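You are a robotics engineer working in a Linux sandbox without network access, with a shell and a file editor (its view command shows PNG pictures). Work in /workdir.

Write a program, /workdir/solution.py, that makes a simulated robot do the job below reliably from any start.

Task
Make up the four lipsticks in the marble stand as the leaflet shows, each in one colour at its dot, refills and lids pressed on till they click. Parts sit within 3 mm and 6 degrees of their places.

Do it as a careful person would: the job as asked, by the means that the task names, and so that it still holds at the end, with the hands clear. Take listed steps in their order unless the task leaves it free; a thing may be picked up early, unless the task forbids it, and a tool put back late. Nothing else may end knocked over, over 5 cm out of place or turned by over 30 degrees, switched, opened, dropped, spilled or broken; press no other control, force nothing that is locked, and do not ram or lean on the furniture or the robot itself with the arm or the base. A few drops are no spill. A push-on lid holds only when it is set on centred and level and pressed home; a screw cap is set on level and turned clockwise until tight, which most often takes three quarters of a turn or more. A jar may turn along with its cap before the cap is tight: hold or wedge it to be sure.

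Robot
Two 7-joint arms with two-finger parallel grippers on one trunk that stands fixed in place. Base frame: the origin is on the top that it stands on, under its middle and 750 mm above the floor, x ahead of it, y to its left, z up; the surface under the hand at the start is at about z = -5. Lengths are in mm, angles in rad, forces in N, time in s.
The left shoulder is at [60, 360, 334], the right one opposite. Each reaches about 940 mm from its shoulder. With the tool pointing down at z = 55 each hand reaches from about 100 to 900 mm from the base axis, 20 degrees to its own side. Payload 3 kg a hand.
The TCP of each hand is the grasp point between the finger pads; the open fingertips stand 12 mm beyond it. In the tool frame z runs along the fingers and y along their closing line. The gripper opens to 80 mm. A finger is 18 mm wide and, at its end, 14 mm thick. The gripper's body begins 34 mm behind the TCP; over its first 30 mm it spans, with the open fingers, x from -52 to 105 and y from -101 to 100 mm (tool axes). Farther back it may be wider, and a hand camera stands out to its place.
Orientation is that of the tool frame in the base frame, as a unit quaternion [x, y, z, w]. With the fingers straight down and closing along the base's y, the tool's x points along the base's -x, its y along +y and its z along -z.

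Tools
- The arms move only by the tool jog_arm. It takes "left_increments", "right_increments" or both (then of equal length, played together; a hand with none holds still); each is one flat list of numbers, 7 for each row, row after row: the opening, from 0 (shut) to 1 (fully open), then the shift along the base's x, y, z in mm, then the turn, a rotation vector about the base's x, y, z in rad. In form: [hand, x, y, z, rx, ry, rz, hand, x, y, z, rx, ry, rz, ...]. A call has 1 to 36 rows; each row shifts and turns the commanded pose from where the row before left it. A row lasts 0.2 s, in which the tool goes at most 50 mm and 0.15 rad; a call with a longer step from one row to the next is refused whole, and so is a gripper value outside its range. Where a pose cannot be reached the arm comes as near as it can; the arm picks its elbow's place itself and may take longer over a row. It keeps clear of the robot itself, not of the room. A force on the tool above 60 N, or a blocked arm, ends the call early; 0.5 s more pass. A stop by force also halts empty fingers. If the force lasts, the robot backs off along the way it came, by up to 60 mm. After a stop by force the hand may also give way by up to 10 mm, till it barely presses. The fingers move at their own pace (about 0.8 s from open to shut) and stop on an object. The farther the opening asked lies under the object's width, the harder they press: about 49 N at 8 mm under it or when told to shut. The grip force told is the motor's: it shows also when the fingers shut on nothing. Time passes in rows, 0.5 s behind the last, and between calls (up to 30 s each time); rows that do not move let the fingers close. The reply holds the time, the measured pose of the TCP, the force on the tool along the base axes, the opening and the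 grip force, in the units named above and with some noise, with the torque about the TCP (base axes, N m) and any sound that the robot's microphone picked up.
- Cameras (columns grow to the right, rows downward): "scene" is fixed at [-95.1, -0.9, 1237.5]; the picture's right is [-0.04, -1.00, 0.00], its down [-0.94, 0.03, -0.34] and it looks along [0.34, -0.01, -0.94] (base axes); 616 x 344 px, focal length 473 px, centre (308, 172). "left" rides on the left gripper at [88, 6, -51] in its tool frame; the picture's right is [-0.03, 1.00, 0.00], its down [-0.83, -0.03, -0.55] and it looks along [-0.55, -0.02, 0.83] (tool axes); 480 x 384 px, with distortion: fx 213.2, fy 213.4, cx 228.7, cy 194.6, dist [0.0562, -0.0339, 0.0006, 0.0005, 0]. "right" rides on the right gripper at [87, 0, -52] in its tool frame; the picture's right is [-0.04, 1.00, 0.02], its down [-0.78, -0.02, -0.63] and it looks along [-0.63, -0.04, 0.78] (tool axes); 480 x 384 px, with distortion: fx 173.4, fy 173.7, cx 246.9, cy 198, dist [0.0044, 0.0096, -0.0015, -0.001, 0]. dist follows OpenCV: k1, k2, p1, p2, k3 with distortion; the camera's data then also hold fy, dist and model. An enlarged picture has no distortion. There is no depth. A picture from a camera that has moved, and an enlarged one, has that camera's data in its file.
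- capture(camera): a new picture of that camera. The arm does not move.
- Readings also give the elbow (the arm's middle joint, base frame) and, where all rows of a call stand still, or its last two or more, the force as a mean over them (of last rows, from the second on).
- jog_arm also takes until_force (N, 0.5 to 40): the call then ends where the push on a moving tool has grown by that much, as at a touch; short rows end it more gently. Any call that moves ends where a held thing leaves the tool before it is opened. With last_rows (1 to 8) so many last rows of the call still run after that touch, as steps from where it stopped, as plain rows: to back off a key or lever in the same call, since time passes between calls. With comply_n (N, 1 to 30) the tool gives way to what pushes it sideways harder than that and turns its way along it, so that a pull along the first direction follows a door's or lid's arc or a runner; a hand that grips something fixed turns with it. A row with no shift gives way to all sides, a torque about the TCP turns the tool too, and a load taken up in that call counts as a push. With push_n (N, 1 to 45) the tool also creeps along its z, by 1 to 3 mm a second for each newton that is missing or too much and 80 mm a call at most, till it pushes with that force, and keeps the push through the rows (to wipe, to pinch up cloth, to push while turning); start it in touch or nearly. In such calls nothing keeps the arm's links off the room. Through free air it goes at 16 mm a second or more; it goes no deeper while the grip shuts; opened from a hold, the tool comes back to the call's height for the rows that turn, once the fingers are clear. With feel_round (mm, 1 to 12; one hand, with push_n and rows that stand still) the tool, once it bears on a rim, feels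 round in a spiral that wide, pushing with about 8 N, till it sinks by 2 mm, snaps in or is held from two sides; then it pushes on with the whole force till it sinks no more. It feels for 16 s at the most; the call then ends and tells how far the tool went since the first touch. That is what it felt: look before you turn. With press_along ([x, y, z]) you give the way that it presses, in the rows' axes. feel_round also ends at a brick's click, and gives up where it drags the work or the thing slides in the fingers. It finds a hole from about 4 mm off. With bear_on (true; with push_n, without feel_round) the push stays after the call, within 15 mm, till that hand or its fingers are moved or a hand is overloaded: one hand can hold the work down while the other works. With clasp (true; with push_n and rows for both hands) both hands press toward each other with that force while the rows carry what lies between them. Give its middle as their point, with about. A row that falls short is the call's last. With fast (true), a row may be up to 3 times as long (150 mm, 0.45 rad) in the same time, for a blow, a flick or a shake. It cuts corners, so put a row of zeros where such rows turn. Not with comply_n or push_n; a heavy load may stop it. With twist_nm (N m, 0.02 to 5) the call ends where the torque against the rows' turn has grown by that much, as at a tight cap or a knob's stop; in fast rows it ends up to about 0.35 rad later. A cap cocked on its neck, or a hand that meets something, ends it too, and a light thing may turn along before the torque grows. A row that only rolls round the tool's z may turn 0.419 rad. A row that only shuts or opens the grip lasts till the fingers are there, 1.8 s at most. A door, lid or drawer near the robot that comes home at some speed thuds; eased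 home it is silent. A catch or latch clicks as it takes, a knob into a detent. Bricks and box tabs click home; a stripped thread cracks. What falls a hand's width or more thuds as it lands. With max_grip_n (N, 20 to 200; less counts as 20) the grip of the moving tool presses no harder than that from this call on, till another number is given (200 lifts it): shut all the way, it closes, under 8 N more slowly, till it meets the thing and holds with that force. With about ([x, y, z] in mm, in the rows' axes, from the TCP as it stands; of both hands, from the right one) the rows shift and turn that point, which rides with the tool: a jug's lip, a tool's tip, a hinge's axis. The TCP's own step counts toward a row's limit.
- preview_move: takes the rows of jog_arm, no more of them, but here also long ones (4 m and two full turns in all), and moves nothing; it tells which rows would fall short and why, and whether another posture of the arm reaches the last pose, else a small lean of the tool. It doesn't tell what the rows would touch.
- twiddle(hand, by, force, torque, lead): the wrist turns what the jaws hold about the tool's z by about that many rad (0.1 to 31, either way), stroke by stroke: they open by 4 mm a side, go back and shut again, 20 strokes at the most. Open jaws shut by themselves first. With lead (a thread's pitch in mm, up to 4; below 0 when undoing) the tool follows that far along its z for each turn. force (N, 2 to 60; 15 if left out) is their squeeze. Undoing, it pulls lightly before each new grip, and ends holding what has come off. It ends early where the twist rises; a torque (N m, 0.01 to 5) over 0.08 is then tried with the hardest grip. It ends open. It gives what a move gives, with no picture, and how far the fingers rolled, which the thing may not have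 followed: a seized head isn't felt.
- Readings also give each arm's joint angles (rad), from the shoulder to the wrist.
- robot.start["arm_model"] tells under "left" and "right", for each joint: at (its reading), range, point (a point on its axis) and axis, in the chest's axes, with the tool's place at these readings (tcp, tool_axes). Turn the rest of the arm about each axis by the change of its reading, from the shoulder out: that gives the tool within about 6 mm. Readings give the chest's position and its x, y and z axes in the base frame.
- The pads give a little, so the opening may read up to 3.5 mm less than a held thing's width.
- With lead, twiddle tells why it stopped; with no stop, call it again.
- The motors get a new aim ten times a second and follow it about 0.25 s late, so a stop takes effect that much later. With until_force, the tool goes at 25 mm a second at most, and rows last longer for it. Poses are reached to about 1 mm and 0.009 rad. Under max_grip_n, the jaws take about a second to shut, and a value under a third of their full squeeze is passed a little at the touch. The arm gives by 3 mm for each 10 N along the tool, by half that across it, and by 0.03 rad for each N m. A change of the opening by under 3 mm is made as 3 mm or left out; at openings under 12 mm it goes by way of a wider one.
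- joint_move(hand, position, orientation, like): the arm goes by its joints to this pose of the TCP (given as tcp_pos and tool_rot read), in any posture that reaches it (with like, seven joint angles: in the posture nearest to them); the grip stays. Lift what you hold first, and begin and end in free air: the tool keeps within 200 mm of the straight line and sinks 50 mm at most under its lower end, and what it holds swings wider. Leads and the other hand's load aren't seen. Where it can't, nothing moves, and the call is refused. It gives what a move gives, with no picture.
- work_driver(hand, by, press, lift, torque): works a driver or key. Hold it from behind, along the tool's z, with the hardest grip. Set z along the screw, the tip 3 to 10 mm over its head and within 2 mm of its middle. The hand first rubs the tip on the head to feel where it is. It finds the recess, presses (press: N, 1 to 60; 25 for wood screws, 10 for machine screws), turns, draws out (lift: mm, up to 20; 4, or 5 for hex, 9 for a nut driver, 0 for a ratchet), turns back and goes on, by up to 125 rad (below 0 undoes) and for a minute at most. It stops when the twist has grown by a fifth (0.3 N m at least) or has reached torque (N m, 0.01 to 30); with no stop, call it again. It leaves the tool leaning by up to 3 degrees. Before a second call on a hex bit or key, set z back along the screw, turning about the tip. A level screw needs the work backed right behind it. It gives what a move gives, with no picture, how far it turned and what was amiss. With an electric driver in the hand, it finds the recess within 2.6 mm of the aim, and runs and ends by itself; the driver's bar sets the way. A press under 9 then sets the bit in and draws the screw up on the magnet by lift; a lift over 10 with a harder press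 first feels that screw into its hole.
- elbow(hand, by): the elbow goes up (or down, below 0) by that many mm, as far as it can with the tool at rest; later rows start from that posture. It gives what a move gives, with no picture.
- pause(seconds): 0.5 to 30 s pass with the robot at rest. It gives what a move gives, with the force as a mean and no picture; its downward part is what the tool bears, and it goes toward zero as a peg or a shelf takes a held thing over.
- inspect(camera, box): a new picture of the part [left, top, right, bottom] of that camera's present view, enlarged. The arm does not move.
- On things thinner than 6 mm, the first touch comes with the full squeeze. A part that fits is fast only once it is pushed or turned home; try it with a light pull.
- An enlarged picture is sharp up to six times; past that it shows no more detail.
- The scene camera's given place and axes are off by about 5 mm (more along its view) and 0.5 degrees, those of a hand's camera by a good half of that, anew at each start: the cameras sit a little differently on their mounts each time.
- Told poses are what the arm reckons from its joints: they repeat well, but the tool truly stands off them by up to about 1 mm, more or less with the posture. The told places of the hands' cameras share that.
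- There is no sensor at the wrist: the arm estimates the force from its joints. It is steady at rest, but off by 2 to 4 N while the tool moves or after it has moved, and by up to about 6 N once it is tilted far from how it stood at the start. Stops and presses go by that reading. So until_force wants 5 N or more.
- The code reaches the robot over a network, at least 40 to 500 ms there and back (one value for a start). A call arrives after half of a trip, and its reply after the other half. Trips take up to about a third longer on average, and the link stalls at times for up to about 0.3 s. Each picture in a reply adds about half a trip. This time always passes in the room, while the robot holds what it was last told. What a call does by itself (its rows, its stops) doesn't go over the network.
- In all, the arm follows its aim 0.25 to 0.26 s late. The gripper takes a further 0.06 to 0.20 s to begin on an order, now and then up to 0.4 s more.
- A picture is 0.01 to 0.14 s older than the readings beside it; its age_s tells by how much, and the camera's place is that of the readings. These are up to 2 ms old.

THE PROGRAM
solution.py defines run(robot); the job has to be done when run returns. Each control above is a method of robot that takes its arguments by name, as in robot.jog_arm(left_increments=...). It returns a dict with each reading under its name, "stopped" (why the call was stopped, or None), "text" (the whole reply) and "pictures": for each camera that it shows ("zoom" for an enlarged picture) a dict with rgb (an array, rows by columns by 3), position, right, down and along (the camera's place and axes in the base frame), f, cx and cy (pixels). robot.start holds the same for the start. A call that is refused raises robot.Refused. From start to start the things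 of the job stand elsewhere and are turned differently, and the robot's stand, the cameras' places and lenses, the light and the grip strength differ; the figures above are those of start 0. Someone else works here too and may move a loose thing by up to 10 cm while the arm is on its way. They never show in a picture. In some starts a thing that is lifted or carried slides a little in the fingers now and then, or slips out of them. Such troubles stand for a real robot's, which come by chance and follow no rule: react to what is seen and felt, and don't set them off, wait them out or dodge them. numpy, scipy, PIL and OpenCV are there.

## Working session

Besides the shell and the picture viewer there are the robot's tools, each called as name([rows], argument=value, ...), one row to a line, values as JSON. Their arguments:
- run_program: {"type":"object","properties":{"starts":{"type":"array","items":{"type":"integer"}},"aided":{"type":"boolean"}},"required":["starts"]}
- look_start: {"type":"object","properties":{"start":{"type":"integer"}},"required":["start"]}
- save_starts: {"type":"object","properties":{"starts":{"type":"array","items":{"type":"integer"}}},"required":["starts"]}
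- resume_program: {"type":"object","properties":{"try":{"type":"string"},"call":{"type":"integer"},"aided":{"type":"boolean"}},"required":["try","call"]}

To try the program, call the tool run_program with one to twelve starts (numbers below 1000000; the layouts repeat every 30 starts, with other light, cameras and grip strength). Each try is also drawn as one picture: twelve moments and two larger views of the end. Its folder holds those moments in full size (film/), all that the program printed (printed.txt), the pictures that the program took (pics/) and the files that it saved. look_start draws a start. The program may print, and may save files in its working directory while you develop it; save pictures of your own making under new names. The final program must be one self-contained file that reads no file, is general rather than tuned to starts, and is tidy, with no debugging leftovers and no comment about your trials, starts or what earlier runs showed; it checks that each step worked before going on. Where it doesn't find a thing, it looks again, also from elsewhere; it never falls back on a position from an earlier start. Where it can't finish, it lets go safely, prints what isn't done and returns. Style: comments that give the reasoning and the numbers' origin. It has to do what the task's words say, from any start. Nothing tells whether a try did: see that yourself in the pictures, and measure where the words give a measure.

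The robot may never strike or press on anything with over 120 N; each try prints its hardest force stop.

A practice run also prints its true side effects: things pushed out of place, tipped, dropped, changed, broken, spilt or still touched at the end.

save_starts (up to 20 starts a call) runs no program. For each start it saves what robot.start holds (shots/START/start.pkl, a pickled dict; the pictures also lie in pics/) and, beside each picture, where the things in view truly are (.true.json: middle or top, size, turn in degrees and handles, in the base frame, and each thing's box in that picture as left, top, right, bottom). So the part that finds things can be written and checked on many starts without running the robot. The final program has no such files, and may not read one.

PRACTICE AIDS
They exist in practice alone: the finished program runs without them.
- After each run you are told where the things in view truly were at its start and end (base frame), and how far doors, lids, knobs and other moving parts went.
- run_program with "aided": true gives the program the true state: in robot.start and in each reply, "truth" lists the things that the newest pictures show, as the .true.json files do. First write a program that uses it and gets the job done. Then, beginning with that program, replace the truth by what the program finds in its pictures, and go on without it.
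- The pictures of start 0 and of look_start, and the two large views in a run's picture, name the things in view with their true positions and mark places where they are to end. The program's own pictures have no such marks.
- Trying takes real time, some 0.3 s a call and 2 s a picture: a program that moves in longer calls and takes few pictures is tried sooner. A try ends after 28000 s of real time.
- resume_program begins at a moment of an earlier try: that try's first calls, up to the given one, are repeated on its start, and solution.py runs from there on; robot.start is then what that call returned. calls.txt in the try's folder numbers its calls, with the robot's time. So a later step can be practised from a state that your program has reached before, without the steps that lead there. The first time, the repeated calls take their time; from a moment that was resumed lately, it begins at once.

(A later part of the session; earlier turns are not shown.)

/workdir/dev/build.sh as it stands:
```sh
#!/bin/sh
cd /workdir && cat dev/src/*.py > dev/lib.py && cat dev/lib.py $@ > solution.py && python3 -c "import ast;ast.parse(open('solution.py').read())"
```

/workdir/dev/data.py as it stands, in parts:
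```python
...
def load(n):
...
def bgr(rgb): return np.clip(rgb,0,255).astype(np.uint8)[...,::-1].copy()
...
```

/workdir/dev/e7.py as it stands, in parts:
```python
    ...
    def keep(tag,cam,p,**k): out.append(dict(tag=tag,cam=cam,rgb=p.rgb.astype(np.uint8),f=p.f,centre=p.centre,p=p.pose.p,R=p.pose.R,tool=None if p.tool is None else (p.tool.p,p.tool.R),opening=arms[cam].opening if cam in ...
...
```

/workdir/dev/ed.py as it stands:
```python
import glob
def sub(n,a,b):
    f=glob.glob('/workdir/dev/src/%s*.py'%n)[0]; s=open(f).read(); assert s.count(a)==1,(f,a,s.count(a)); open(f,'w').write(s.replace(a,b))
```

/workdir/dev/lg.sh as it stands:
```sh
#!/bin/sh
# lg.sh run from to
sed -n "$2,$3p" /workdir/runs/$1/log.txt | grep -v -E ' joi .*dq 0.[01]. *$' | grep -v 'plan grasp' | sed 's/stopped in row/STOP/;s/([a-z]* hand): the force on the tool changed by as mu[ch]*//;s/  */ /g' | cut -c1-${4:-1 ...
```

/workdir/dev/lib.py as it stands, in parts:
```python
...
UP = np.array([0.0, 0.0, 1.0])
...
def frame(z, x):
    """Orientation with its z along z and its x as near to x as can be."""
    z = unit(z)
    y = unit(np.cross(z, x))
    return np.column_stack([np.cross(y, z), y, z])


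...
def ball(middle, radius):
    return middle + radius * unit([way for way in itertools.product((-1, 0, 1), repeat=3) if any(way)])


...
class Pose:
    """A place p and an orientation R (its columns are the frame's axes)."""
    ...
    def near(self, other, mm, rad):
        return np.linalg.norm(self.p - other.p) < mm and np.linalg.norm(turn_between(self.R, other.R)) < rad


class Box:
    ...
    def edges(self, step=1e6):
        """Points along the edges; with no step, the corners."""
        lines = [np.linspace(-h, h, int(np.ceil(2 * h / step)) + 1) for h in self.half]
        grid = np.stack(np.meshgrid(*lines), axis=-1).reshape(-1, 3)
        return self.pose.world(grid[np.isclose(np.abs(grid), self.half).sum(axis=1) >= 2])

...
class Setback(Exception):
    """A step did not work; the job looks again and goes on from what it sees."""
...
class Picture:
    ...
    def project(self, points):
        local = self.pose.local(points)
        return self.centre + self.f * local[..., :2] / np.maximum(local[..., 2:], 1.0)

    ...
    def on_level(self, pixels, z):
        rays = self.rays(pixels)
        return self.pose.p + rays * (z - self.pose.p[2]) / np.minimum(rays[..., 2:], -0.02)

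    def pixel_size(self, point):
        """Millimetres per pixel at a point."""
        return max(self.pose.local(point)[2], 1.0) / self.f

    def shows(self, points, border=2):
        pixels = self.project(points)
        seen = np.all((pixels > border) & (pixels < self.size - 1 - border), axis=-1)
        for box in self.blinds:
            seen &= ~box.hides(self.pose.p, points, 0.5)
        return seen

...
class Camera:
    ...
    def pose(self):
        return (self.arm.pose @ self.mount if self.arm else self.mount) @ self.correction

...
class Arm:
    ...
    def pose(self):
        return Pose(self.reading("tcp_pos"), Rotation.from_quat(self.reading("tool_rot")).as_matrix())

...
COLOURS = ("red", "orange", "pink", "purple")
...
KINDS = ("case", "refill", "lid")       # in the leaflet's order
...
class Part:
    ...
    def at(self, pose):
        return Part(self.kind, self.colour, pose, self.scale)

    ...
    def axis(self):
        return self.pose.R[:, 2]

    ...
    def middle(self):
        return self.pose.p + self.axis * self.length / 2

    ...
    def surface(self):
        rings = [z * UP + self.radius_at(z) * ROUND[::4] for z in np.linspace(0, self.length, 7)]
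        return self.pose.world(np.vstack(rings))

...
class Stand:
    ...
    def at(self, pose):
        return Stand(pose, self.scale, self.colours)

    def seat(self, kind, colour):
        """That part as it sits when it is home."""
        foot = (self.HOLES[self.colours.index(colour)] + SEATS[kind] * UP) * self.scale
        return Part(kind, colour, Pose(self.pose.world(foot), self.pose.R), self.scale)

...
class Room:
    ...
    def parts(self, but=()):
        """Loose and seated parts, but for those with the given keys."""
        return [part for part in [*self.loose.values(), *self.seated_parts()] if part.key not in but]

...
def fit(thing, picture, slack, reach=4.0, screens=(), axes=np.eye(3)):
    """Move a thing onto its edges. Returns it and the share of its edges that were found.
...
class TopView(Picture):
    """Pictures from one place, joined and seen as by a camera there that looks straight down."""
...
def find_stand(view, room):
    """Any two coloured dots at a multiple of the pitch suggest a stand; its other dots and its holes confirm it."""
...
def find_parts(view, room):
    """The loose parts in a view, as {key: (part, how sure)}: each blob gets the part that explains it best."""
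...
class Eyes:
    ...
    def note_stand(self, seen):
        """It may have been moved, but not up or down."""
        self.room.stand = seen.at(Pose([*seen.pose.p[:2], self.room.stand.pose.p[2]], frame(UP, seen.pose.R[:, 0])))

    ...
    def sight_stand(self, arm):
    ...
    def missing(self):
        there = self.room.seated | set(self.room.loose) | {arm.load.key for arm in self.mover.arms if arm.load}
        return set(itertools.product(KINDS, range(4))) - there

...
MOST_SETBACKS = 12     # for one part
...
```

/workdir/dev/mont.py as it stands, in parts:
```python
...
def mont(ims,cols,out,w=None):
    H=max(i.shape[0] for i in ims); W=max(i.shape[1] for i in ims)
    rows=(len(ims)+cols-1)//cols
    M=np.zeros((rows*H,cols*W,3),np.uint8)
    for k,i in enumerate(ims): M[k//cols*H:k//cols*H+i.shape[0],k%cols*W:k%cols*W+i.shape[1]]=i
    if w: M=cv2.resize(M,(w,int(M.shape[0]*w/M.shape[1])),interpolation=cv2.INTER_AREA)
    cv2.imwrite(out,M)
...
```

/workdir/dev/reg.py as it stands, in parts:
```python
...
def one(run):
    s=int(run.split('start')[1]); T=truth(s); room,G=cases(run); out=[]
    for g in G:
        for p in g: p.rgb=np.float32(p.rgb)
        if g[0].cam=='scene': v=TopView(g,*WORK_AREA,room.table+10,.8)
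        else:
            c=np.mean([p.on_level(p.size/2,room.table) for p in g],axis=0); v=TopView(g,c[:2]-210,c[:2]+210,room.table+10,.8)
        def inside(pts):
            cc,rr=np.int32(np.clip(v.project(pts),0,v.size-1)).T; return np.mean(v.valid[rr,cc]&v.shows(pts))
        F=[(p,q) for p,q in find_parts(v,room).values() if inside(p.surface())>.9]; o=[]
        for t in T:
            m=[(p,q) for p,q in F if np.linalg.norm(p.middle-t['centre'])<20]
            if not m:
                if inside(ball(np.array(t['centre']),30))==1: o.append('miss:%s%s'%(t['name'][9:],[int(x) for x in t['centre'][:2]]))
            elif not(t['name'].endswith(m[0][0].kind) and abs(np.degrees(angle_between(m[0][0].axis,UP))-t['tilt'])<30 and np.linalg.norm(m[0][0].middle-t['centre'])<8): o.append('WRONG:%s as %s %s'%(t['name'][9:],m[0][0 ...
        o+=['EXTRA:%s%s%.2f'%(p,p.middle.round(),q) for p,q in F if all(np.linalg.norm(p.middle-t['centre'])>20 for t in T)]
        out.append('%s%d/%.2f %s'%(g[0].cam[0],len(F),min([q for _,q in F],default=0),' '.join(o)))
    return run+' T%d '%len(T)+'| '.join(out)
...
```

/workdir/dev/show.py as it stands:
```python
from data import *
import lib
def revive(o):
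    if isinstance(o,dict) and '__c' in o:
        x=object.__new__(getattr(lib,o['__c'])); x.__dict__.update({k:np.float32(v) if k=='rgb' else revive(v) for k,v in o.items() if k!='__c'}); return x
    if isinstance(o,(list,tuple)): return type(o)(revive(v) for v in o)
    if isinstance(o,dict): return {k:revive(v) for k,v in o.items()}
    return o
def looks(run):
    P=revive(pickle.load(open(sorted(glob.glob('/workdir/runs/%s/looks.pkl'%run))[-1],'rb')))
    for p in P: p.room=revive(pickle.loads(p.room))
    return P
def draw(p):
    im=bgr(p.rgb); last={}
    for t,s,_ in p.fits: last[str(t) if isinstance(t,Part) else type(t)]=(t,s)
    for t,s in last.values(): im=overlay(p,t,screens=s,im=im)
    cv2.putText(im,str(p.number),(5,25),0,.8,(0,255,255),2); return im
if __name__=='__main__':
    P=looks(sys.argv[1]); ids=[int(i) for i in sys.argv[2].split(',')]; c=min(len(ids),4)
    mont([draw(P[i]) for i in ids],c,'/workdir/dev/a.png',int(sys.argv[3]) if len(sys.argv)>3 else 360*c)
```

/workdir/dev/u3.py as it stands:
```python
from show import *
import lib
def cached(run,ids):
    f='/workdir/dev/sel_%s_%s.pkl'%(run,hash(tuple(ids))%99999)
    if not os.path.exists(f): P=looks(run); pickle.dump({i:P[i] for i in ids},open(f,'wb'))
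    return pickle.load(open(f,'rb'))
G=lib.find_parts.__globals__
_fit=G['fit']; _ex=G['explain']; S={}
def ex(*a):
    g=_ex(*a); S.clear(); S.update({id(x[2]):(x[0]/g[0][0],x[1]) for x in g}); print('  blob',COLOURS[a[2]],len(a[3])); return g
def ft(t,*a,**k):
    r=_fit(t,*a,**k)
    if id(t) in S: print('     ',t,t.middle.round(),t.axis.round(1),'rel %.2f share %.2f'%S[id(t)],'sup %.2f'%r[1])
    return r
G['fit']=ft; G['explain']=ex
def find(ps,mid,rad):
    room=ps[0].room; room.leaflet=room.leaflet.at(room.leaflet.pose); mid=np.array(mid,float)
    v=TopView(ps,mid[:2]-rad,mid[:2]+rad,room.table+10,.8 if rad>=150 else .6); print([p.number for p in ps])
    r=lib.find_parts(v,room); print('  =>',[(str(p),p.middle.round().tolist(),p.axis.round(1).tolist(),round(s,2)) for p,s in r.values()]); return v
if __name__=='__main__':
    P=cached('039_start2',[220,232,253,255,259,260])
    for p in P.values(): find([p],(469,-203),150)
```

View /workdir/dev/a.png

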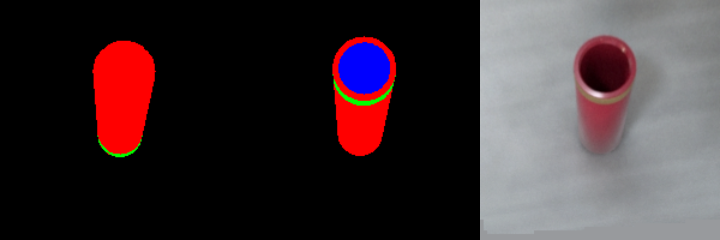

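```bash
cd /workdir/dev; python3 - <<'E'
from ed import sub
sub('60','''        tint_at = part.length * (0.82 if kind == "refill" else 0.5)
''','''        # The blob is a refill's bullet, the end face of an upturned part, or else the whole side.
        tint_at = part.length * (0.82 if kind == "refill" else 0.2 if axis[2] < 0 else 0.5)
''')
E
./build.sh dev/dbg.py; python3 u3.py | grep -E '=>'; ./lg.sh 039_start2 335 440 150 | grep -v -E '^ #|plan view|^ *$|note_parts' | cut -c1-260 | head -40
```

```text
  => [('red lid', [470.0, -202.0, 23.0], [0.0, 0.0, -1.0], np.float64(1.61))]
  => [('red lid', [469.0, -202.0, 23.0], [0.0, 0.0, -1.0], np.float64(1.96))]
  => [('red lid', [469.0, -205.0, 23.0], [0.0, 0.0, 1.0], np.float64(1.26))]
  => [('red lid', [470.0, -204.0, 23.0], [0.0, 0.0, -1.0], np.float64(1.06))]
  => [('red lid', [469.0, -202.0, 23.0], [0.0, 0.0, -1.0], np.float64(1.78))]
  => [('red lid', [421.0, -240.0, 23.0], [0.0, 0.0, -1.0], np.float64(1.69))]
DROP pink refill [334.5 -6.6 150.7]
DROPPED [('refill', (335.0, -6.0, 57.0), 0), ('refill', (380.0, 79.0, 8.0), 90), ('refill', (413.0, -35.0, 8.0), 90), ('refill', (451.0, 31.0, 34.0), 
RECOVER the pink refill has slipped out of the left hand
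 survey
 purple lid [ 337 -209 11] [-0.4 0.9 0. ]; red lid [ 465 -202 11] [-1. 0.1 0. ]; orange lid [ 356 -133 11] [ 0.3 -0.9 0. ]; pink lid [ 232 -141 11] [ 
 look_round (170, 120)
 look_round (170, -120)
 pink lid [ 231 -141 11] [ 0.5 -0.9 0. ]
 look_round (400, 0)
 pink lid [ 233 -141 11] [ 0.5 -0.9 0. ]; orange lid [ 356 -133 11] [ 0.3 -0.9 0. ]; purple refill [451 31 34] [0. 0. 1.]; orange refill [414 -36 8] [
 look_round (400, 250)
 look_round (400, -250)
 red lid [ 463 -202 11] [-1. 0.1 0. ]; orange lid [ 355 -133 11] [ 0.3 -0.9 0. ]; purple lid [ 336 -208 11] [-0.3 0.9 0. ]
 look_round (260, -400)
 look_round (260, 420)
 look_round (580, -330)
 red lid [ 465 -204 11] [-1. 0. 0.]
 look_round (580, 400)
 look_round (80, 150)
 look_round (80, -150)
 survey
 purple lid [ 337 -209 11] [-0.4 0.9 0. ]; red lid [ 465 -202 11] [-1. 0.1 0. ]; orange lid [ 356 -133 11] [ 0.3 -0.9 0. ]; pink lid [ 232 -141 11] [ 
 look_round (170, 120)
```

```bash
cd /workdir/dev; python3 - <<'E'
from ed import sub
sub('60','''        # The blob is a refill's bullet, the end face of an upturned part, or else the whole side.
        tint_at = part.length * (0.82 if kind == "refill" else 0.2 if axis[2] < 0 else 0.5)
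''','''        # The blob is a refill's bullet, mostly the end face of an upturned part, or else the whole side.
        tint_at = part.length * (0.82 if kind == "refill" else 0.33 if axis[2] < 0 else 0.5)
''')
E
./build.sh dev/dbg.py; python3 u3.py | grep -E '=>'; cat > u4.py <<'E'
from u3 import *
run,q,c0,c1=sys.argv[1],np.array(eval(sys.argv[2]),float),int(sys.argv[3]),int(sys.argv[4])
P=looks(run); ims=[]; keep={}
for p in P:
    if p.shows(ball(q,25)).all() and c0<p.call<c1 and not (p.cam=='scene' and any(k.cam=='scene' for k in keep.values())):
        c=p.project(q); s=50/p.pixel_size(q); keep[p.number]=p
        im=cv2.resize(cv2.getRectSubPix(bgr(p.rgb),(int(2*s),int(2*s)),tuple(c)),(240,240)); cv2.putText(im,'%d %s'%(p.number,p.cam),(5,20),0,.6,(0,255,255),2); ims.append(im)
pickle.dump(keep,open('keep_%s.pkl'%run,'wb'))
print(len(ims)); mont(ims[:12],6,'a.png',1440)
E
sed -n '336p;690,700p' ../runs/039_start2/log.txt | grep '#' | cut -c1-40; grep -n "pink refill" ../runs/039_start2/log.txt | cut -c1-10 | tr '\n' ' '; python3 u4.py 039_start2 335,-6,57 190 470
```

```text
  => [('red lid', [470.0, -202.0, 23.0], [0.0, 0.0, -1.0], np.float64(1.61))]
  => [('red lid', [469.0, -202.0, 23.0], [0.0, 0.0, -1.0], np.float64(1.9))]
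  => [('red lid', [470.0, -203.0, 23.0], [0.0, 0.0, -1.0], np.float64(1.71))]
  => [('red lid', [470.0, -204.0, 23.0], [0.0, 0.0, -1.0], np.float64(1.07))]
  => [('red lid', [469.0, -202.0, 23.0], [0.0, 0.0, -1.0], np.float64(1.71))]
  => [('red lid', [421.0, -240.0, 23.0], [0.0, 0.0, -1.0], np.float64(1.59))]
   #236 371s jog l [334.6  -6.5 150.6] F
   #488 777s jog l [451.   30.4 115. ] F
   #489 778s joi l [338.5 -57.5 129.9] F
6:     pur 39:     pu 63:     or 85:     pi 101:     p 258:     p 295:  plan 298:  plan 307:     p 308:  fit  309:  plan 322:  fit  335:DROP p 341:RECOVE 629:     p 632:  plan 635:  plan 640:     p 641:  fit  642:  plan 652:  fit  666:  fit  667:  fit  671:  fit  1628:  fit 6
```

View /workdir/dev/a.png

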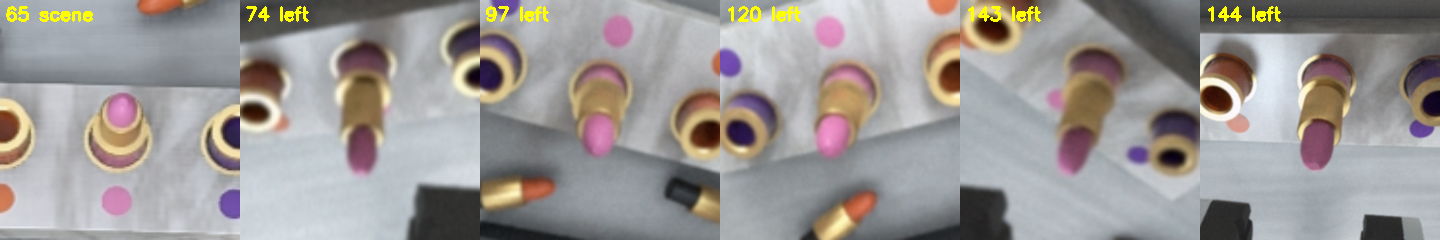

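```bash
cd /workdir/dev; python3 - <<'E'
from u3 import *
P=pickle.load(open('keep_039_start2.pkl','rb'))
for p in P.values(): find([p],(335,-6),70)
E
```

```text
[65]
  blob orange 407
      orange lid [419. -20.  11.] [-1.   0.2  0. ] rel 1.00 share 0.42 sup 0.15
      orange lid [419. -21.  11.] [1. 0. 0.] rel 1.00 share 0.46 sup 0.08
      orange lid [411. -19.  23.] [0. 0. 1.] rel 0.90 share 0.60 sup 0.58
  => [('orange lid', [410.0, -17.0, 23.0], [0.0, 0.0, 1.0], np.float64(1.18))]
[74]
  blob pink 324
      pink refill [332.  -7.  56.] [0. 0. 1.] rel 1.00 share 0.33 sup 0.67
  blob orange 314
      orange refill [420. -32.   8.] [-0.8  0.6  0. ] rel 1.00 share 0.48 sup 0.56
      orange lid [420. -18.  11.] [ 1.  -0.2  0. ] rel 0.99 share 0.22 sup 0.22
      orange lid [431. -16.  23.] [-0. -0. -1.] rel 0.93 share 0.38 sup 0.58
      orange case [420. -18.  11.] [-1.  -0.2  0. ] rel 0.91 share 0.31 sup 0.42
      orange case [420. -23.  11.] [ 0.8 -0.6  0. ] rel 0.90 share 0.33 sup 0.27
  => [('pink refill', [334.0, -7.0, 56.0], [0.0, 0.0, 1.0], np.float64(0.99)), ('orange refill', [419.0, -31.0, 8.0], [-0.8, 0.7, 0.0], np.float64(1.05))]
[97]
  blob orange 451
      orange lid [410. -19.  23.] [0. 0. 1.] rel 1.00 share 0.45 sup 0.28
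      orange lid [418. -20.  11.] [1.  0.2 0. ] rel 0.96 share 0.42 sup 0.17
      orange lid [418. -20.  11.] [-1.   0.2  0. ] rel 0.93 share 0.36 sup 0.23
      orange refill [420. -31.   8.] [-0.8  0.6  0. ] rel 0.82 share 0.59 sup 0.60
  blob pink 413
  => [('orange refill', [419.0, -31.0, 8.0], [-0.8, 0.7, 0.0], np.float64(1.19))]
[120]
  blob pink 512
  blob orange 460
      orange lid [418. -20.  11.] [1. 0. 0.] rel 1.00 share 0.50 sup 0.49
      orange lid [418. -20.  11.] [-1.  0.  0.] rel 0.98 share 0.43 sup 0.49
      orange lid [409. -15.  23.] [0. 0. 1.] rel 0.81 share 0.40 sup 0.26
  => [('orange lid', [423.0, -21.0, 11.0], [1.0, -0.0, 0.0], np.float64(0.99))]
[143]
  blob pink 938
      pink refill [333.  -8.  56.] [0. 0. 1.] rel 1.00 share 0.37 sup 0.69
      pink lid [260. -43.  11.] [1.  0.2 0. ] rel 0.93 share 0.28 sup 0.17
  blob orange 378
      orange lid [420. -20.  11.] [1. 0. 0.] rel 1.00 share 0.39 sup 0.13
      orange lid [420. -20.  11.] [-1.   0.2  0. ] rel 0.85 share 0.36 sup 0.32
  => [('pink refill', [335.0, -7.0, 56.0], [0.0, 0.0, 1.0], np.float64(1.06))]
[144]
  blob pink 1266
      pink lid [262.  -2.  11.] [1. 0. 0.] rel 1.00 share 0.41 sup 0.20
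      pink refill [330.  -6.  56.] [0. 0. 1.] rel 0.92 share 0.40 sup 0.84
      pink lid [276.  -2.  23.] [0. 0. 1.] rel 0.91 share 0.33 sup 0.42
      pink lid [279.  -4.  11.] [-1.   0.2  0. ] rel 0.86 share 0.41 sup 0.17
  => [('pink refill', [334.0, -6.0, 56.0], [0.0, 0.0, 1.0], np.float64(1.24))]
```

```bash
cd /workdir/dev; python3 - <<'E'
from u3 import *
P=pickle.load(open('keep_039_start2.pkl','rb'))
for p in P.values():
    room=p.room; v=TopView([p],room.stand.middle[:2]-210,room.stand.middle[:2]+210,room.table+10,.8)
    print(p.number,sorted(room.seated)[-1],[(COLOURS[c],round(float(fit(room.stand.seat('refill',c),v,(1,1,2,0,0,0),3.0,[room.stand.box]+room.parts())[1]),2)) for c in range(4)])
E
python3 u4.py 039_start11 348,57,4 268 560; ./lg.sh 039_start11 366 420 200 | grep -v -E '^ #|plan view|^ *$|note_parts' | cut -c1-330;  ./lg.sh 039_start11 735 816 200 | grep -v -E '^ #|plan view|^ *$|note_parts' | cut -c1-330
```

```text
65 ('case', 3) [('red', 0.08), ('orange', 0.06), ('pink', 0.54), ('purple', 0.08)]
74 ('case', 3) [('red', 0.04), ('orange', 0.04), ('pink', 0.59), ('purple', 0.05)]
97 ('case', 3) [('red', 0.07), ('orange', 0.07), ('pink', 0.53), ('purple', 0.05)]
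120 ('case', 3) [('red', 0.07), ('orange', 0.05), ('pink', 0.55), ('purple', 0.07)]
143 ('case', 3) [('red', 0.04), ('orange', 0.06), ('pink', 0.63), ('purple', 0.02)]
144 ('case', 3) [('red', 0.0), ('orange', 0.04), ('pink', 0.69), ('purple', 0.04)]
16
DROP pink refill [382.1 71.8 117.5]
DROPPED [('refill', (348.0, 57.0, 4.0), 90), ('refill', (362.0, 102.0, 4.0), 90), ('refill', (474.0, -46.0, 29.0), 0), ('refill', (475.0, 1.0, 29.0), 0)]
RECOVER the pink refill has slipped out of the left hand
 survey
 purple lid [577 270 6] [ 0.4 -0.9 0. ]; orange lid [ 390 -178 6] [0.9 0.4 0. ]; pink lid [463 127 6] [ 0.1 -1. 0. ]; red lid [ 309 -328 6] [0.9 0.5 0. ]; orange refill [362 102 4] [1. 0.1 0. ]; purpl
 look_round (170, -120)
 look_round (170, 120)
 look_round (400, 0)
 orange lid [ 390 -178 6] [0.9 0.4 0. ]; pink lid [463 127 6] [ 0.1 -1. 0. ]; purple refill [474 -47 28] [0. 0. 1.]; red refill [475 0 28] [0. 0. 1.]; orange refill [362 102 4] [1. 0.1 0. ]; pink refi
PICK ('refill', 2)
 look_closely left ('refill', 2)
 orange refill [362 103 4] [1. 0.1 0. ]
 fit pic78 pink refill sup 0.12 d [-4.8 1. -0. ] rot [-0. -0. 1.8]
 look_round [354.9 64.9 26.8]
 pink lid [463 127 6] [ 0.1 -1. 0. ]; red refill [475 2 28] [0. 0. 1.]; orange refill [362 102 4] [1. 0.1 0. ]
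RECOVER the pink refill is not where it was
 survey
 orange lid [ 390 -179 6] [0.9 0.4 0. ]; pink lid [463 127 6] [ 0.1 -1. 0. ]; purple refill [474 -47 28] [0. 0. 1.]; red refill [475 1 28] [0. 0. 1.]; orange refill [362 102 4] [1. 0.1 0. ]; pink refi
PICK ('refill', 2)
 look_closely left ('refill', 2)
 orange refill [362 102 4] [1. 0.1 0. ]
 fit pic152 pink refill sup 0.38 d [-5.5 5.7 -0.1] rot [-0.2 -0. 1. ]
 look_round [351.5 65.5 26.8]
 pink lid [463 128 6] [ 0.1 -1. 0. ]; orange refill [362 103 4] [1. 0.1 0. ]; pink refill [355 47 27] [ 0.1 -1. 0. ]; red refill [475 2 28] [0. 0. 1.]
RECOVER the pink refill is not where it was
PICK ('refill', 3)
 look_closely left ('refill', 3)
 fit pic154 Rack sup 0.73 d [-0.5 -0.4 0. ] rot [ 0. 0. -0.]
 purple refill [473 -46 28] [0. 0. 1.]; red refill [474 1 28] [0. 0. 1.]
 fit pic154 purple refill sup 0.94 d [ 0. -0. -0.] rot [ 0. -0.1 0. ]
INSERT left
 see_seat left
 fit pic155 purple refill sup 0.84 d [0. 0.2 0.2] rot [0. 0. 0.]
 fit pic155 purple refill sup 0.86 d [-0.2 0.2 0.4] rot [ 0. -0.1 0. ]
 fit pic155 purple refill sup 0.90 d [-5.5 0.1 -0.2] rot [-0.1 -2.8 -0. ]
 fit pic155 purple refill sup 0.92 d [-3.3 0.2 -5.5] rot [-0. -1.7 -0. ]
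 fit pic155 purple refill sup 0.88 d [ 2.4 0.2 -5. ] rot [ 0.1 0.6 -0. ]
 fit pic155 purple refill sup 0.85 d [6.2 0.2 0.7] rot [ 0.1 0.8 -0. ]
 fit pic155 purple refill sup 0.51 d [3.2 0.2 4.4] rot [ 0.2 6.2 -0. ]
 fit pic155 purple refill sup 0.83 d [-2.9 0.2 5.8] rot [ 0. -0.6 0. ]
 fit pic155 purple refill sup 0.91 d [1.6 0.2 0.4] rot [-0. 9.6 -0. ]
 fit pic155 purple refill sup 0.85 d [-1.4 0.2 0.5] rot [ 0.1 -11. -0. ]
 fit pic155 purple refill sup 0.90 d [2.8 0.2 0.6] rot [-0.1 20.5 -0. ]
 fit pic155 purple refill sup 0.86 d [-2.5 0.2 0.9] rot [ 0.1 -22.2 -0. ]
 fit pic155 purple refill sup 0.89 d [3.9 0.1 1. ] rot [-0.1 31.7 -0. ]
 fit pic155 purple refill sup 0.86 d [-3.5 0.2 1.4] rot [ 0.1 -33.4 -0. ]
 fit pic155 purple refill sup 0.21 d [ 7.1 -0.2 1.2] rot [ 0.1 20.5 0. ]
 fit pic155 purple refill sup 0.88 d [-4.4 0.2 2.2] rot [ 0.1 -44.5 -0. ]
 fit pic155 purple refill sup 0.28 d [-2.3 -0.1 -1.5] rot [-0. 7.6 -0. ]
 fit pic155 purple refill sup 0.86 d [-5.2 0.2 3. ] rot [ 0.1 -55.5 -0.1]
 fit pic155 purple refill sup 0.20 d [-1.1 -0.2 -2.8] rot [ 0. -2.6 0. ]
 fit pic155 purple refill sup 0.40 d [-0.8 0.9 -5.5] rot [ 0. -4. -0.1]
 fit pic155 purple refill sup 0.06 d [-0.7 -0.1 -1.5] rot [0. 0.6 0. ]
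 fit pic155 purple refill sup 0.39 d [ 0.9 0.9 -6. ] rot [ -0. -12.5 0.1]
 fit pic155 Stand sup 0.21 d [-1.5 -1.9 -0.2] rot [-0. -0. 0.4]
 fit pic155 red case sup 0.00 d [0. 0. 0.] rot [0. 0. 0.]
 fit pic155 orange case sup 0.02 d [0. 0. 0.] rot [0. 0. 0.]
 fit pic155 pink case sup 0.06 d [-0.4 0. 0. ] rot [0. 0. 0.]
 fit pic155 purple case sup 0.00 d [-0. -0. 0.] rot [0. 0. 0.]
 fit pic156 Stand sup 0.88 d [-0. -0. 0.] rot [-0. 0. 0.]
RECOVER the stand has been moved
INSERT left
```

View /workdir/dev/a.png

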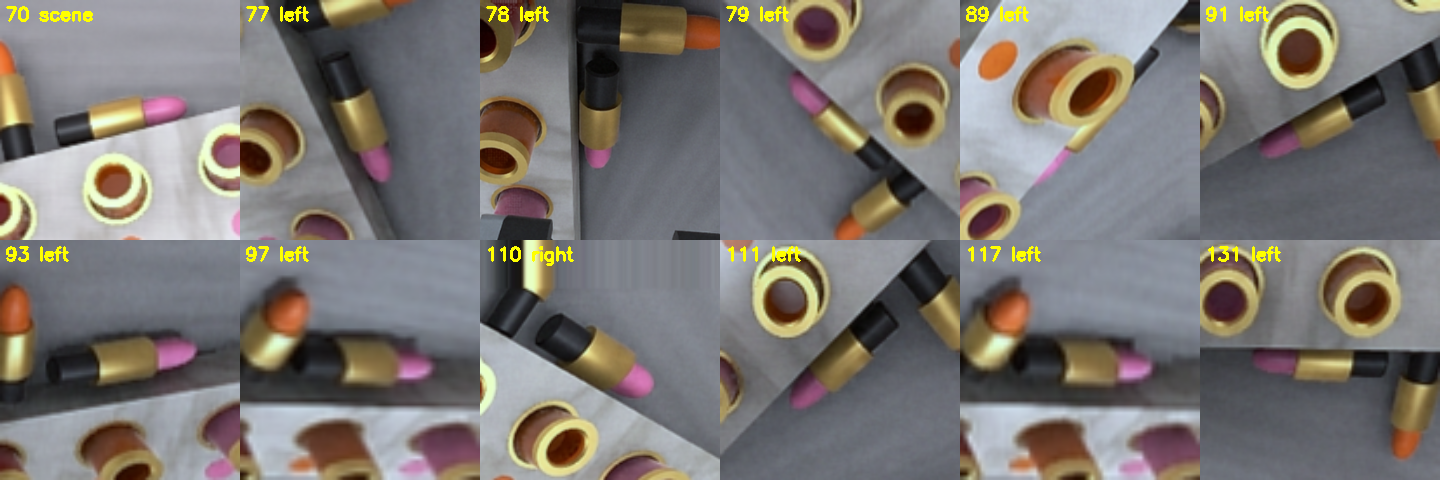

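```bash
cd /workdir/dev; python3 - <<'E'
from u3 import *
P=pickle.load(open('keep_039_start11.pkl','rb'))
for i in (70,77,91,131):
    p=P[i]; print(i,[p.room.stand.seat('case',c).middle.round(1).tolist() for c in range(4)]); find([p],(348,57),60)
last=None
for p in looks('039_start11'):
    if p.room.stand:
        m=p.room.stand.middle
        if last is None or np.linalg.norm(m-last)>1.5: print(p.number,p.cam,p.call,m.round(1)); last=m
E
```

```text
70 [[331.7, 109.8, 20.8], [336.3, 62.2, 20.8], [340.9, 14.7, 20.8], [345.5, -32.9, 20.8]]
[70]
  blob orange 490
      orange refill [361. 101.   4.] [1.  0.2 0. ] rel 1.00 share 0.86 sup 0.83
  blob pink 484
      pink refill [343.  55.  27.] [-0. -1.  0.] rel 1.00 share 0.29 sup 0.41
      pink refill [328.  49.  27.] [ 0.8 -0.6  0. ] rel 0.81 share 0.25 sup 0.21
  blob pink 309
      pink refill [312.   3.  27.] [-0.9  0.3  0. ] rel 1.00 share 0.21 sup 0.21
      pink refill [311.  20.  27.] [-0.9 -0.5  0. ] rel 0.97 share 0.20 sup 0.20
      pink refill [291.   9.  23.] [0. 0. 1.] rel 0.93 share 0.34 sup 0.56
      pink refill [281.  16.   4.] [ 0.9 -0.3  0. ] rel 0.87 share 0.18 sup 0.37
  blob orange 299
      orange refill [301.  54.  27.] [-1.   0.2  0. ] rel 1.00 share 0.34 sup 0.13
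      orange refill [303.  66.  27.] [-0.9 -0.5  0. ] rel 0.86 share 0.30 sup 0.16
  blob orange 151
      orange case [301.  58.  36.] [0. 0. 1.] rel 0.77 share 0.21 sup 0.50
      orange refill [307.  55.  46.] [0. 0. 1.] rel 0.76 share 0.22 sup 0.34
  blob pink 116
  blob red 108
      red refill [284. 122.   4.] [-0.6 -0.8  0. ] rel 1.00 share 0.40 sup 0.00
      red refill [279. 124.   4.] [ 0.2 -1.   0. ] rel 0.86 share 0.34 sup 0.00
      red lid [272. 109.   6.] [-1.  -0.2  0. ] rel 0.84 share 0.18 sup 0.03
      red refill [295. 101.  27.] [-1.   0.2  0. ] rel 0.82 share 0.35 sup 0.13
  blob red 99
      red refill [309. 101.  27.] [0.2 1.  0. ] rel 0.82 share 0.26 sup 0.14
      red refill [306. 147.   4.] [ 0.5 -0.9  0. ] rel 0.76 share 0.22 sup 0.00
      red case [310. 125.  29.] [-0.5 -0.9  0. ] rel 0.70 share 0.19 sup 0.35
      red case [311. 128.  29.] [-0.6  0.8  0. ] rel 0.70 share 0.19 sup 0.03
  => [('orange refill', [362.0, 102.0, 4.0], [1.0, 0.1, 0.0], np.float64(1.7)), ('pink refill', [289.0, 9.0, 23.0], [0.0, 0.0, 1.0], np.float64(0.89))]
77 [[331.6, 109.8, 20.8], [336.3, 62.3, 20.8], [340.9, 14.7, 20.8], [345.5, -32.9, 20.8]]
[77]
  blob orange 616
      orange refill [362. 101.   4.] [1.  0.2 0. ] rel 1.00 share 0.89 sup 0.70
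  blob pink 500
      pink refill [357.  66.  27.] [-0. -1.  0.] rel 1.00 share 0.65 sup 0.38
  blob orange 321
      orange refill [296.  54.  27.] [1.  0.2 0. ] rel 1.00 share 0.66 sup 0.29
  blob orange 117
      orange refill [309.  89.  27.] [ 0.6 -0.8  0. ] rel 1.00 share 0.19 sup 0.11
  blob pink 76
      pink lid [281.  -5.  18.] [0. 0. 1.] rel 1.00 share 0.92 sup 0.07
      pink lid [273. -14.   6.] [-0.3  0.9  0. ] rel 0.96 share 0.85 sup 0.00
      pink lid [273. -14.   6.] [-0.9  0.5  0. ] rel 0.94 share 0.87 sup 0.00
      pink lid [273. -14.   6.] [ 0.3 -0.9  0. ] rel 0.93 share 0.88 sup 0.00
      pink lid [273. -14.   6.] [0.3 0.9 0. ] rel 0.90 share 0.83 sup 0.27
  => [('orange refill', [362.0, 102.0, 4.0], [1.0, 0.1, 0.0], np.float64(1.59)), ('pink refill', [355.0, 65.0, 27.0], [0.1, -1.0, 0.0], np.float64(1.03)), ('pink lid', [273.0, -16.0, 6.0], [0.4, 0.9, 0.0], np.float64(1.1))]
91 [[331.7, 109.8, 20.8], [336.3, 62.3, 20.8], [340.9, 14.7, 20.8], [345.5, -32.9, 20.8]]
[91]
  blob orange 456
      orange refill [362. 101.   4.] [1.  0.2 0. ] rel 1.00 share 0.85 sup 0.85
  blob pink 438
      pink refill [322.  45.  27.] [ 1.  -0.2  0. ] rel 1.00 share 0.21 sup 0.08
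      pink refill [327.  28.  27.] [0.8 0.6 0. ] rel 0.93 share 0.18 sup 0.17
  blob pink 326
      pink refill [308.  -4.  27.] [-0.6  0.8  0. ] rel 1.00 share 0.35 sup 0.45
  blob orange 250
      orange lid [274.  57.   6.] [-1.   0.2  0. ] rel 1.00 share 0.26 sup 0.14
      orange refill [302.  52.  27.] [-0.9  0.3  0. ] rel 0.94 share 0.41 sup 0.13
      orange refill [300.  68.  27.] [-0.9 -0.5  0. ] rel 0.92 share 0.40 sup 0.18
  blob orange 194
      orange refill [313.  77.  27.] [ 0.2 -1.   0. ] rel 1.00 share 0.26 sup 0.16
  blob pink 167
      pink refill [321.  -5.  27.] [0. 1. 0.] rel 1.00 share 0.39 sup 0.23
      pink refill [316.  -5.  27.] [0.6 0.8 0. ] rel 0.84 share 0.33 sup 0.27
  => [('orange refill', [362.0, 102.0, 4.0], [1.0, 0.1, 0.0], np.float64(1.7))]
131 [[331.7, 109.8, 20.8], [336.3, 62.3, 20.8], [340.9, 14.7, 20.8], [345.5, -32.9, 20.8]]
[131]
  blob orange 473
      orange refill [361. 101.   4.] [1.  0.2 0. ] rel 1.00 share 0.88 sup 0.88
  blob pink 385
      pink refill [330.  49.  27.] [ 0.6 -0.8  0. ] rel 1.00 share 0.20 sup 0.25
      pink refill [342.  51.  27.] [-0. -1.  0.] rel 0.97 share 0.19 sup 0.23
      pink refill [325.  23.  27.] [0.8 0.6 0. ] rel 0.94 share 0.21 sup 0.16
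  blob pink 356
      pink refill [312.   6.  27.] [-1.   0.2  0. ] rel 1.00 share 0.24 sup 0.23
      pink refill [310.  20.  27.] [-0.9 -0.5  0. ] rel 0.98 share 0.23 sup 0.13
  blob orange 282
      orange refill [300.  62.  27.] [-0.9 -0.3  0. ] rel 1.00 share 0.38 sup 0.18
      orange refill [301.  49.  27.] [-0.9  0.3  0. ] rel 0.92 share 0.36 sup 0.14
      orange lid [274.  60.   6.] [-1.  -0.2  0. ] rel 0.92 share 0.21 sup 0.18
  blob orange 270
      orange refill [309.  76.  27.] [ 0.5 -0.9  0. ] rel 1.00 share 0.28 sup 0.20
  blob pink 143
      pink case [309.  11.  36.] [0. 0. 1.] rel 1.00 share 0.29 sup 0.35
  blob red 92
      red lid [272. 129.   6.] [-0.6 -0.8  0. ] rel 1.00 share 0.88 sup 0.00
      red lid [272. 129.   6.] [ 0.3 -0.9  0. ] rel 0.98 share 0.87 sup 0.00
      red lid [272. 129.   6.] [-0.9  0.3  0. ] rel 0.97 share 0.88 sup 0.00
      red lid [272. 129.   6.] [-0.5  0.9  0. ] rel 0.96 share 0.90 sup 0.00
      red lid [274. 129.   6.] [0.2 1.  0. ] rel 0.90 share 0.89 sup 0.00
  blob orange 79
      orange refill [296. 116.  27.] [ 0.2 -1.   0. ] rel 1.00 share 0.21 sup 0.07
      orange refill [311.  79.  27.] [-0.2  1.   0. ] rel 0.83 share 0.20 sup 0.17
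  => [('orange refill', [362.0, 102.0, 4.0], [1.0, 0.1, 0.0], np.float64(1.76)), ('red lid', [272.0, 129.0, 6.0], [-0.6, -0.8, 0.0], np.float64(0.88))]
9 left 19 [304.7  37.2  19.1]
10 left 21 [306.1  39.3  26.3]
11 left 23 [305.5  36.   25.4]
12 right 28 [313.9  36.7  25.6]
13 right 30 [310.6  35.7  20.8]
14 right 32 [309.6  36.9  20.1]
15 scene 41 [309.7  35.7  18.4]
53 left 199 [330.5  37.7  18.4]
157 left 567 [308.8  35.7  18.4]
```

```bash
cd /workdir/dev; python3 - <<'E'
from ed import sub
sub('80','''    def note_stand(self, seen):
        """It may have been moved, but not up or down."""
        self.room.stand = seen.at(Pose([*seen.pose.p[:2], self.room.stand.pose.p[2]], frame(UP, seen.pose.R[:, 0])))
''','''    def levelled(self, stand, picture):
        """The stand may have been moved, but not up or down: a picture need only tell its direction."""
        middle = picture.on_level(picture.project(stand.middle), self.room.stand.middle[2])
        return stand.at(Pose(middle, frame(UP, stand.pose.R[:, 0])))
''')
sub('80','''        if seen and not seen.pose.near(self.room.stand.pose, 8, 0.02):
            self.note_stand(seen)
''','''        # What the hands have measured is kept, unless it differs by more than this camera's error.
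        if seen and not self.levelled(seen, view).pose.near(self.room.stand.pose, 5, 0.02):
            self.room.stand = self.levelled(seen, view)
''')
sub('80','''            self.note_stand(self.sight_stand(arm)[1])
            raise Setback("the stand has been moved")
        self.note_stand(stand)
''','''            room.stand = self.levelled(*self.sight_stand(arm))
            raise Setback("the stand has been moved")
        room.stand = self.levelled(stand, picture)
''')
sub('80','''                return picture, fit(seen, picture, (5, 5, 5, 0.005, 0.005, 0.03), 2.0, self.room.seated_parts())[0]
''','''                return fit(seen, picture, (5, 5, 5, 0.005, 0.005, 0.03), 2.0, self.room.seated_parts())[0], picture
''')
sub('80','picture, seen = self.sight_stand(arm)','seen, picture = self.sight_stand(arm)')
sub('80','''        noted = []
        for key, (part, _) in find_parts(view, self.room).items():
''','''        noted = []
        for key, part in {**find_parts(view, self.room), **find_in_seats(view, self.room, self.missing())}.items():
''')
sub('60','''    """The loose parts in a view, as {key: (part, how sure)}: each blob gets the part that explains it best."""''',
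'''    """The loose parts in a view, by their keys: each blob gets the part that explains it best."""''')
sub('60','''    return found
''','''    return {key: part for key, (part, _) in found.items()}


def find_in_seats(view, room, keys):
    """A part that has slipped straight into its seat shows little colour of its own, so its outline is tried there."""
    fits = {key: fit(room.stand.seat(*key), view, (1, 1, 2, 0, 0, 0), 3.0, [room.stand.box] + room.parts())
            for key in keys if room.is_ready_for(*key)}
    return {key: part for key, (part, support) in fits.items() if support > 0.45}
''')
sub('40','''    def seated_parts(self):''','''    def is_ready_for(self, kind, colour):
        """Whether all that goes under that part is in place."""
        return all((below, colour) in self.seated for below in KINDS[:KINDS.index(kind)])

    def seated_parts(self):''')
sub('90','''        for step, kind in enumerate(KINDS):
            keys = [(kind, colour) for colour in range(4)
                    if (kind, colour) not in self.room.seated and self.setbacks[kind, colour] < MOST_SETBACKS
                    and all((below, colour) in self.room.seated for below in KINDS[:step])]
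''','''        for kind in KINDS:
            keys = [(kind, colour) for colour in range(4) if self.room.is_ready_for(kind, colour)
                    and (kind, colour) not in self.room.seated and self.setbacks[kind, colour] < MOST_SETBACKS]
''')
E
./build.sh dev/dbg.py; sed -i 's/F=\[(p,q) for p,q in find_parts(v,room).values()/F=[(p,1) for p in find_parts(v,room).values()/' reg.py; sed -i 's/,round(s,2)) for p,s in r.values()/) for p in r.values()/' u3.py
cat > u5.py <<'E'
from show import *
def one(run):
    out={k:[] for k in KINDS}; pres={k:[] for k in KINDS}; st=[]
    for p in looks(run)[17:]:
        room=p.room
        if not room.stand or any(isinstance(t,Stand) for t,_,_ in p.fits): continue
        room.leaflet=room.leaflet.at(room.leaflet.pose)
        if not p.shows(room.stand.box.edges(20)).any(): continue
        v=TopView([p],room.stand.middle[:2]-210,room.stand.middle[:2]+210,room.table+10,.8)
        if p.cam=='scene' and p.shows(room.stand.box.edges(20)).all():
            s=find_stand(v,room); st.append(None if not s else round(float(np.linalg.norm(v.on_level(v.project(s.middle),room.stand.middle[2])-room.stand.middle)),1))
        for key in itertools.product(KINDS,range(4)):
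            seat=room.stand.seat(*key)
            if room.is_ready_for(*key) and p.shows(seat.surface()).mean()>.9 and key in room.loose:
                out[key[0]].append(round(float(fit(seat,v,(1,1,2,0,0,0),3.0,[room.stand.box]+room.parts([key]))[1]),2))
    return run,{k:(len(v),sorted(v)[-3:]) for k,v in out.items()},st
if __name__=='__main__':
    from multiprocessing import Pool
    with Pool(2) as p:
        for r in p.imap(one,sys.argv[1:]): print(*r,flush=True)
E
python3 u5.py 035_start28 035_start29 038_start44 038_start58 038_start39 035_start23 039_start0 039_start21
```

```text
035_start28 {'case': (0, []), 'refill': (4, [0.01, 0.02, 0.04]), 'lid': (5, [0.22, 0.23, 0.25])} [0.4]
035_start29 {'case': (2, [0.11, 0.21]), 'refill': (4, [0.04, 0.05, 0.06]), 'lid': (2, [0.0, 0.08])} [6.3]
038_start44 {'case': (3, [0.02, 0.02, 0.02]), 'refill': (5, [0.05, 0.05, 0.06]), 'lid': (5, [0.0, 0.0, 0.0])} [9.7]
038_start58 {'case': (7, [0.38, 0.38, 0.42]), 'refill': (6, [0.02, 0.07, 0.1]), 'lid': (3, [0.0, 0.0, 0.22])} [9.8, 0.1, 0.4, 0.1]
038_start39 {'case': (0, []), 'refill': (0, []), 'lid': (0, [])} []
035_start23 {'case': (1, [0.05]), 'refill': (0, []), 'lid': (4, [0.22, 0.23, 0.24])} []
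039_start0 {'case': (3, [0.06, 0.35, 0.79]), 'refill': (14, [0.12, 0.63, 0.7]), 'lid': (24, [0.15, 0.16, 0.17])} [0.3, 0.4, 0.1, 0.6, 0.6, 0.6, 0.4]
039_start21 {'case': (13, [0.77, 0.83, 0.9]), 'refill': (8, [0.09, 0.12, 0.58]), 'lid': (9, [0.14, 0.14, 0.7])} [6.7]
```

```bash
cd /workdir/dev; sed -n '/    def search(self, looks/,/^def calibrate/p' src/50*; python3 - <<'E'
from show import *
ims=[]
for run in ('039_start21','038_start58'):
  for p in looks(run)[17:]:
    room=p.room
    if not room.stand or any(isinstance(t,Stand) for t,_,_ in p.fits): continue
    for key in [('case',c) for c in range(4)]:
        seat=room.stand.seat(*key)
        if p.shows(seat.surface()).mean()>.9 and key in room.loose:
            v=TopView([p],room.stand.middle[:2]-210,room.stand.middle[:2]+210,room.table+10,.8)
            t,s=fit(seat,v,(1,1,2,0,0,0),3.0,[room.stand.box]+room.parts([key]))
            if s>.3:
                print(run,p.number,p.cam,key,round(s,2),room.loose[key].middle.round())
                im=cv2.resize(cv2.getRectSubPix(bgr(v.rgb),(120,120),tuple(v.project(seat.middle))),(200,200)); ims.append(im)
mont(ims[:8],8,'a.png',1600)
E
```

```text
    def search(self, looks, reach):
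        step = max(1.0, reach / 14)
        offsets = np.arange(-int(reach / step) - 6, int(reach / step) + 7) * step
        lines = self.pixels[:, None] + offsets[:, None] * self.normals[:, None]
        beside = self.normals[:, None, ::-1] * [-1, 1]
        rgb = np.mean([self.picture.sample(lines + k * beside) for k in (-1.2, 0, 1.2)], axis=0)
        like = likeness(rgb, self.picture.level, palest=0.03)
        # Black has to stand out against shadows too, so here it counts by the ratio of brightness.
        like[..., BLACK] = -np.log(rgb.max(axis=-1) + 8)
        rows = np.arange(len(lines))
        change = ndimage.gaussian_filter1d(like[rows, :, looks[:, 1]] - like[rows, :, looks[:, 0]], 1.6, order=1) * 5
        best = 4 + np.argmax((np.minimum(change, 1.2) * (1 - 0.4 * np.abs(offsets) / offsets[-1]))[:, 4:-4], axis=1)
        # The looks tell which edge it is; the steepest change of colour next to it tells where exactly.
        steep = np.linalg.norm(ndimage.gaussian_filter1d(rgb, 0.8, axis=1, order=1), axis=-1)
        peak = best - 2 + np.argmax(steep[rows[:, None], best[:, None] + np.arange(-2, 3)], axis=1)
        before, at, after = (steep[rows, peak + k] for k in (-1, 0, 1))
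        fraction = np.clip((after - before) / np.maximum(2 * (2 * at - before - after), 1e-6), -0.5, 0.5)
        self.pixels = self.pixels + (offsets[peak] + fraction * step)[:, None] * self.normals
        self.weights = ramp(change[rows, best], 0.15, 0.5)

    def misses(self, pose):
        """How far, in mm, the edges of the thing at that pose lie from those found."""
        return dot(self.picture.project(pose.world(self.points)) - self.pixels, self.normals) * self.mm

    def support(self, pose):
        """The share of the expected edges that are there."""
        hits = (np.abs(self.misses(pose)) < max(0.6, self.mm)) & (self.weights > 0.3)
        return hits.sum() / max(len(hits), 30)


def fit(thing, picture, slack, reach=4.0, screens=(), axes=np.eye(3)):
    """Move a thing onto its edges. Returns it and the share of its edges that were found.

    slack tells how far it may be off along (mm) and about (rad) the given axes; 0 holds it.
    """
    def moved(x):
        spin = turn(axes @ (x[3:] * slack[3:]))
        place = thing.middle + spin @ (thing.pose.p - thing.middle) + axes @ (x[:3] * slack[:3])
        return Pose(place, spin @ thing.pose.R)

    x = np.zeros(6)
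    for narrowed in (reach, reach * 0.6, reach * 0.3, 1.0, 0.8):
        edges = Edges(picture, thing.at(moved(x)), max(narrowed, 0.8), screens)
        for tolerance in np.geomspace(narrowed, max(narrowed / 5, edges.mm / 2), 5):
            misses = edges.misses(moved(x))
            slopes = np.column_stack([edges.misses(moved(x + 0.01 * d)) - misses for d in np.eye(6)]) / 0.01
            # Neighbouring edge points share their errors, so each counts as good to 1 mm only.
            trust = edges.weights / (1 + (misses / tolerance) ** 2) ** 2
            x -= np.linalg.solve(slopes.T * trust @ slopes + np.eye(6), slopes.T @ (trust * misses) + x)
    return thing.at(moved(x)), edges.support(moved(x))


def calibrate(views, stand, top):
039_start21 18 scene ('case', 1) 0.69 [364.   7.  12.]
039_start21 18 scene ('case', 2) 0.7 [384. 275.  12.]
039_start21 18 scene ('case', 3) 0.83 [480. 179.  12.]
039_start21 36 scene ('case', 1) 0.37 [359.   2.  13.]
039_start21 36 scene ('case', 2) 0.9 [381. 269.  13.]
039_start21 36 scene ('case', 3) 0.77 [474. 172.  13.]
038_start58 25 scene ('case', 0) 0.38 [242. 225.  14.]
038_start58 25 scene ('case', 2) 0.42 [274. -78.  14.]
038_start58 25 scene ('case', 3) 0.38 [507. 172.  14.]
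```

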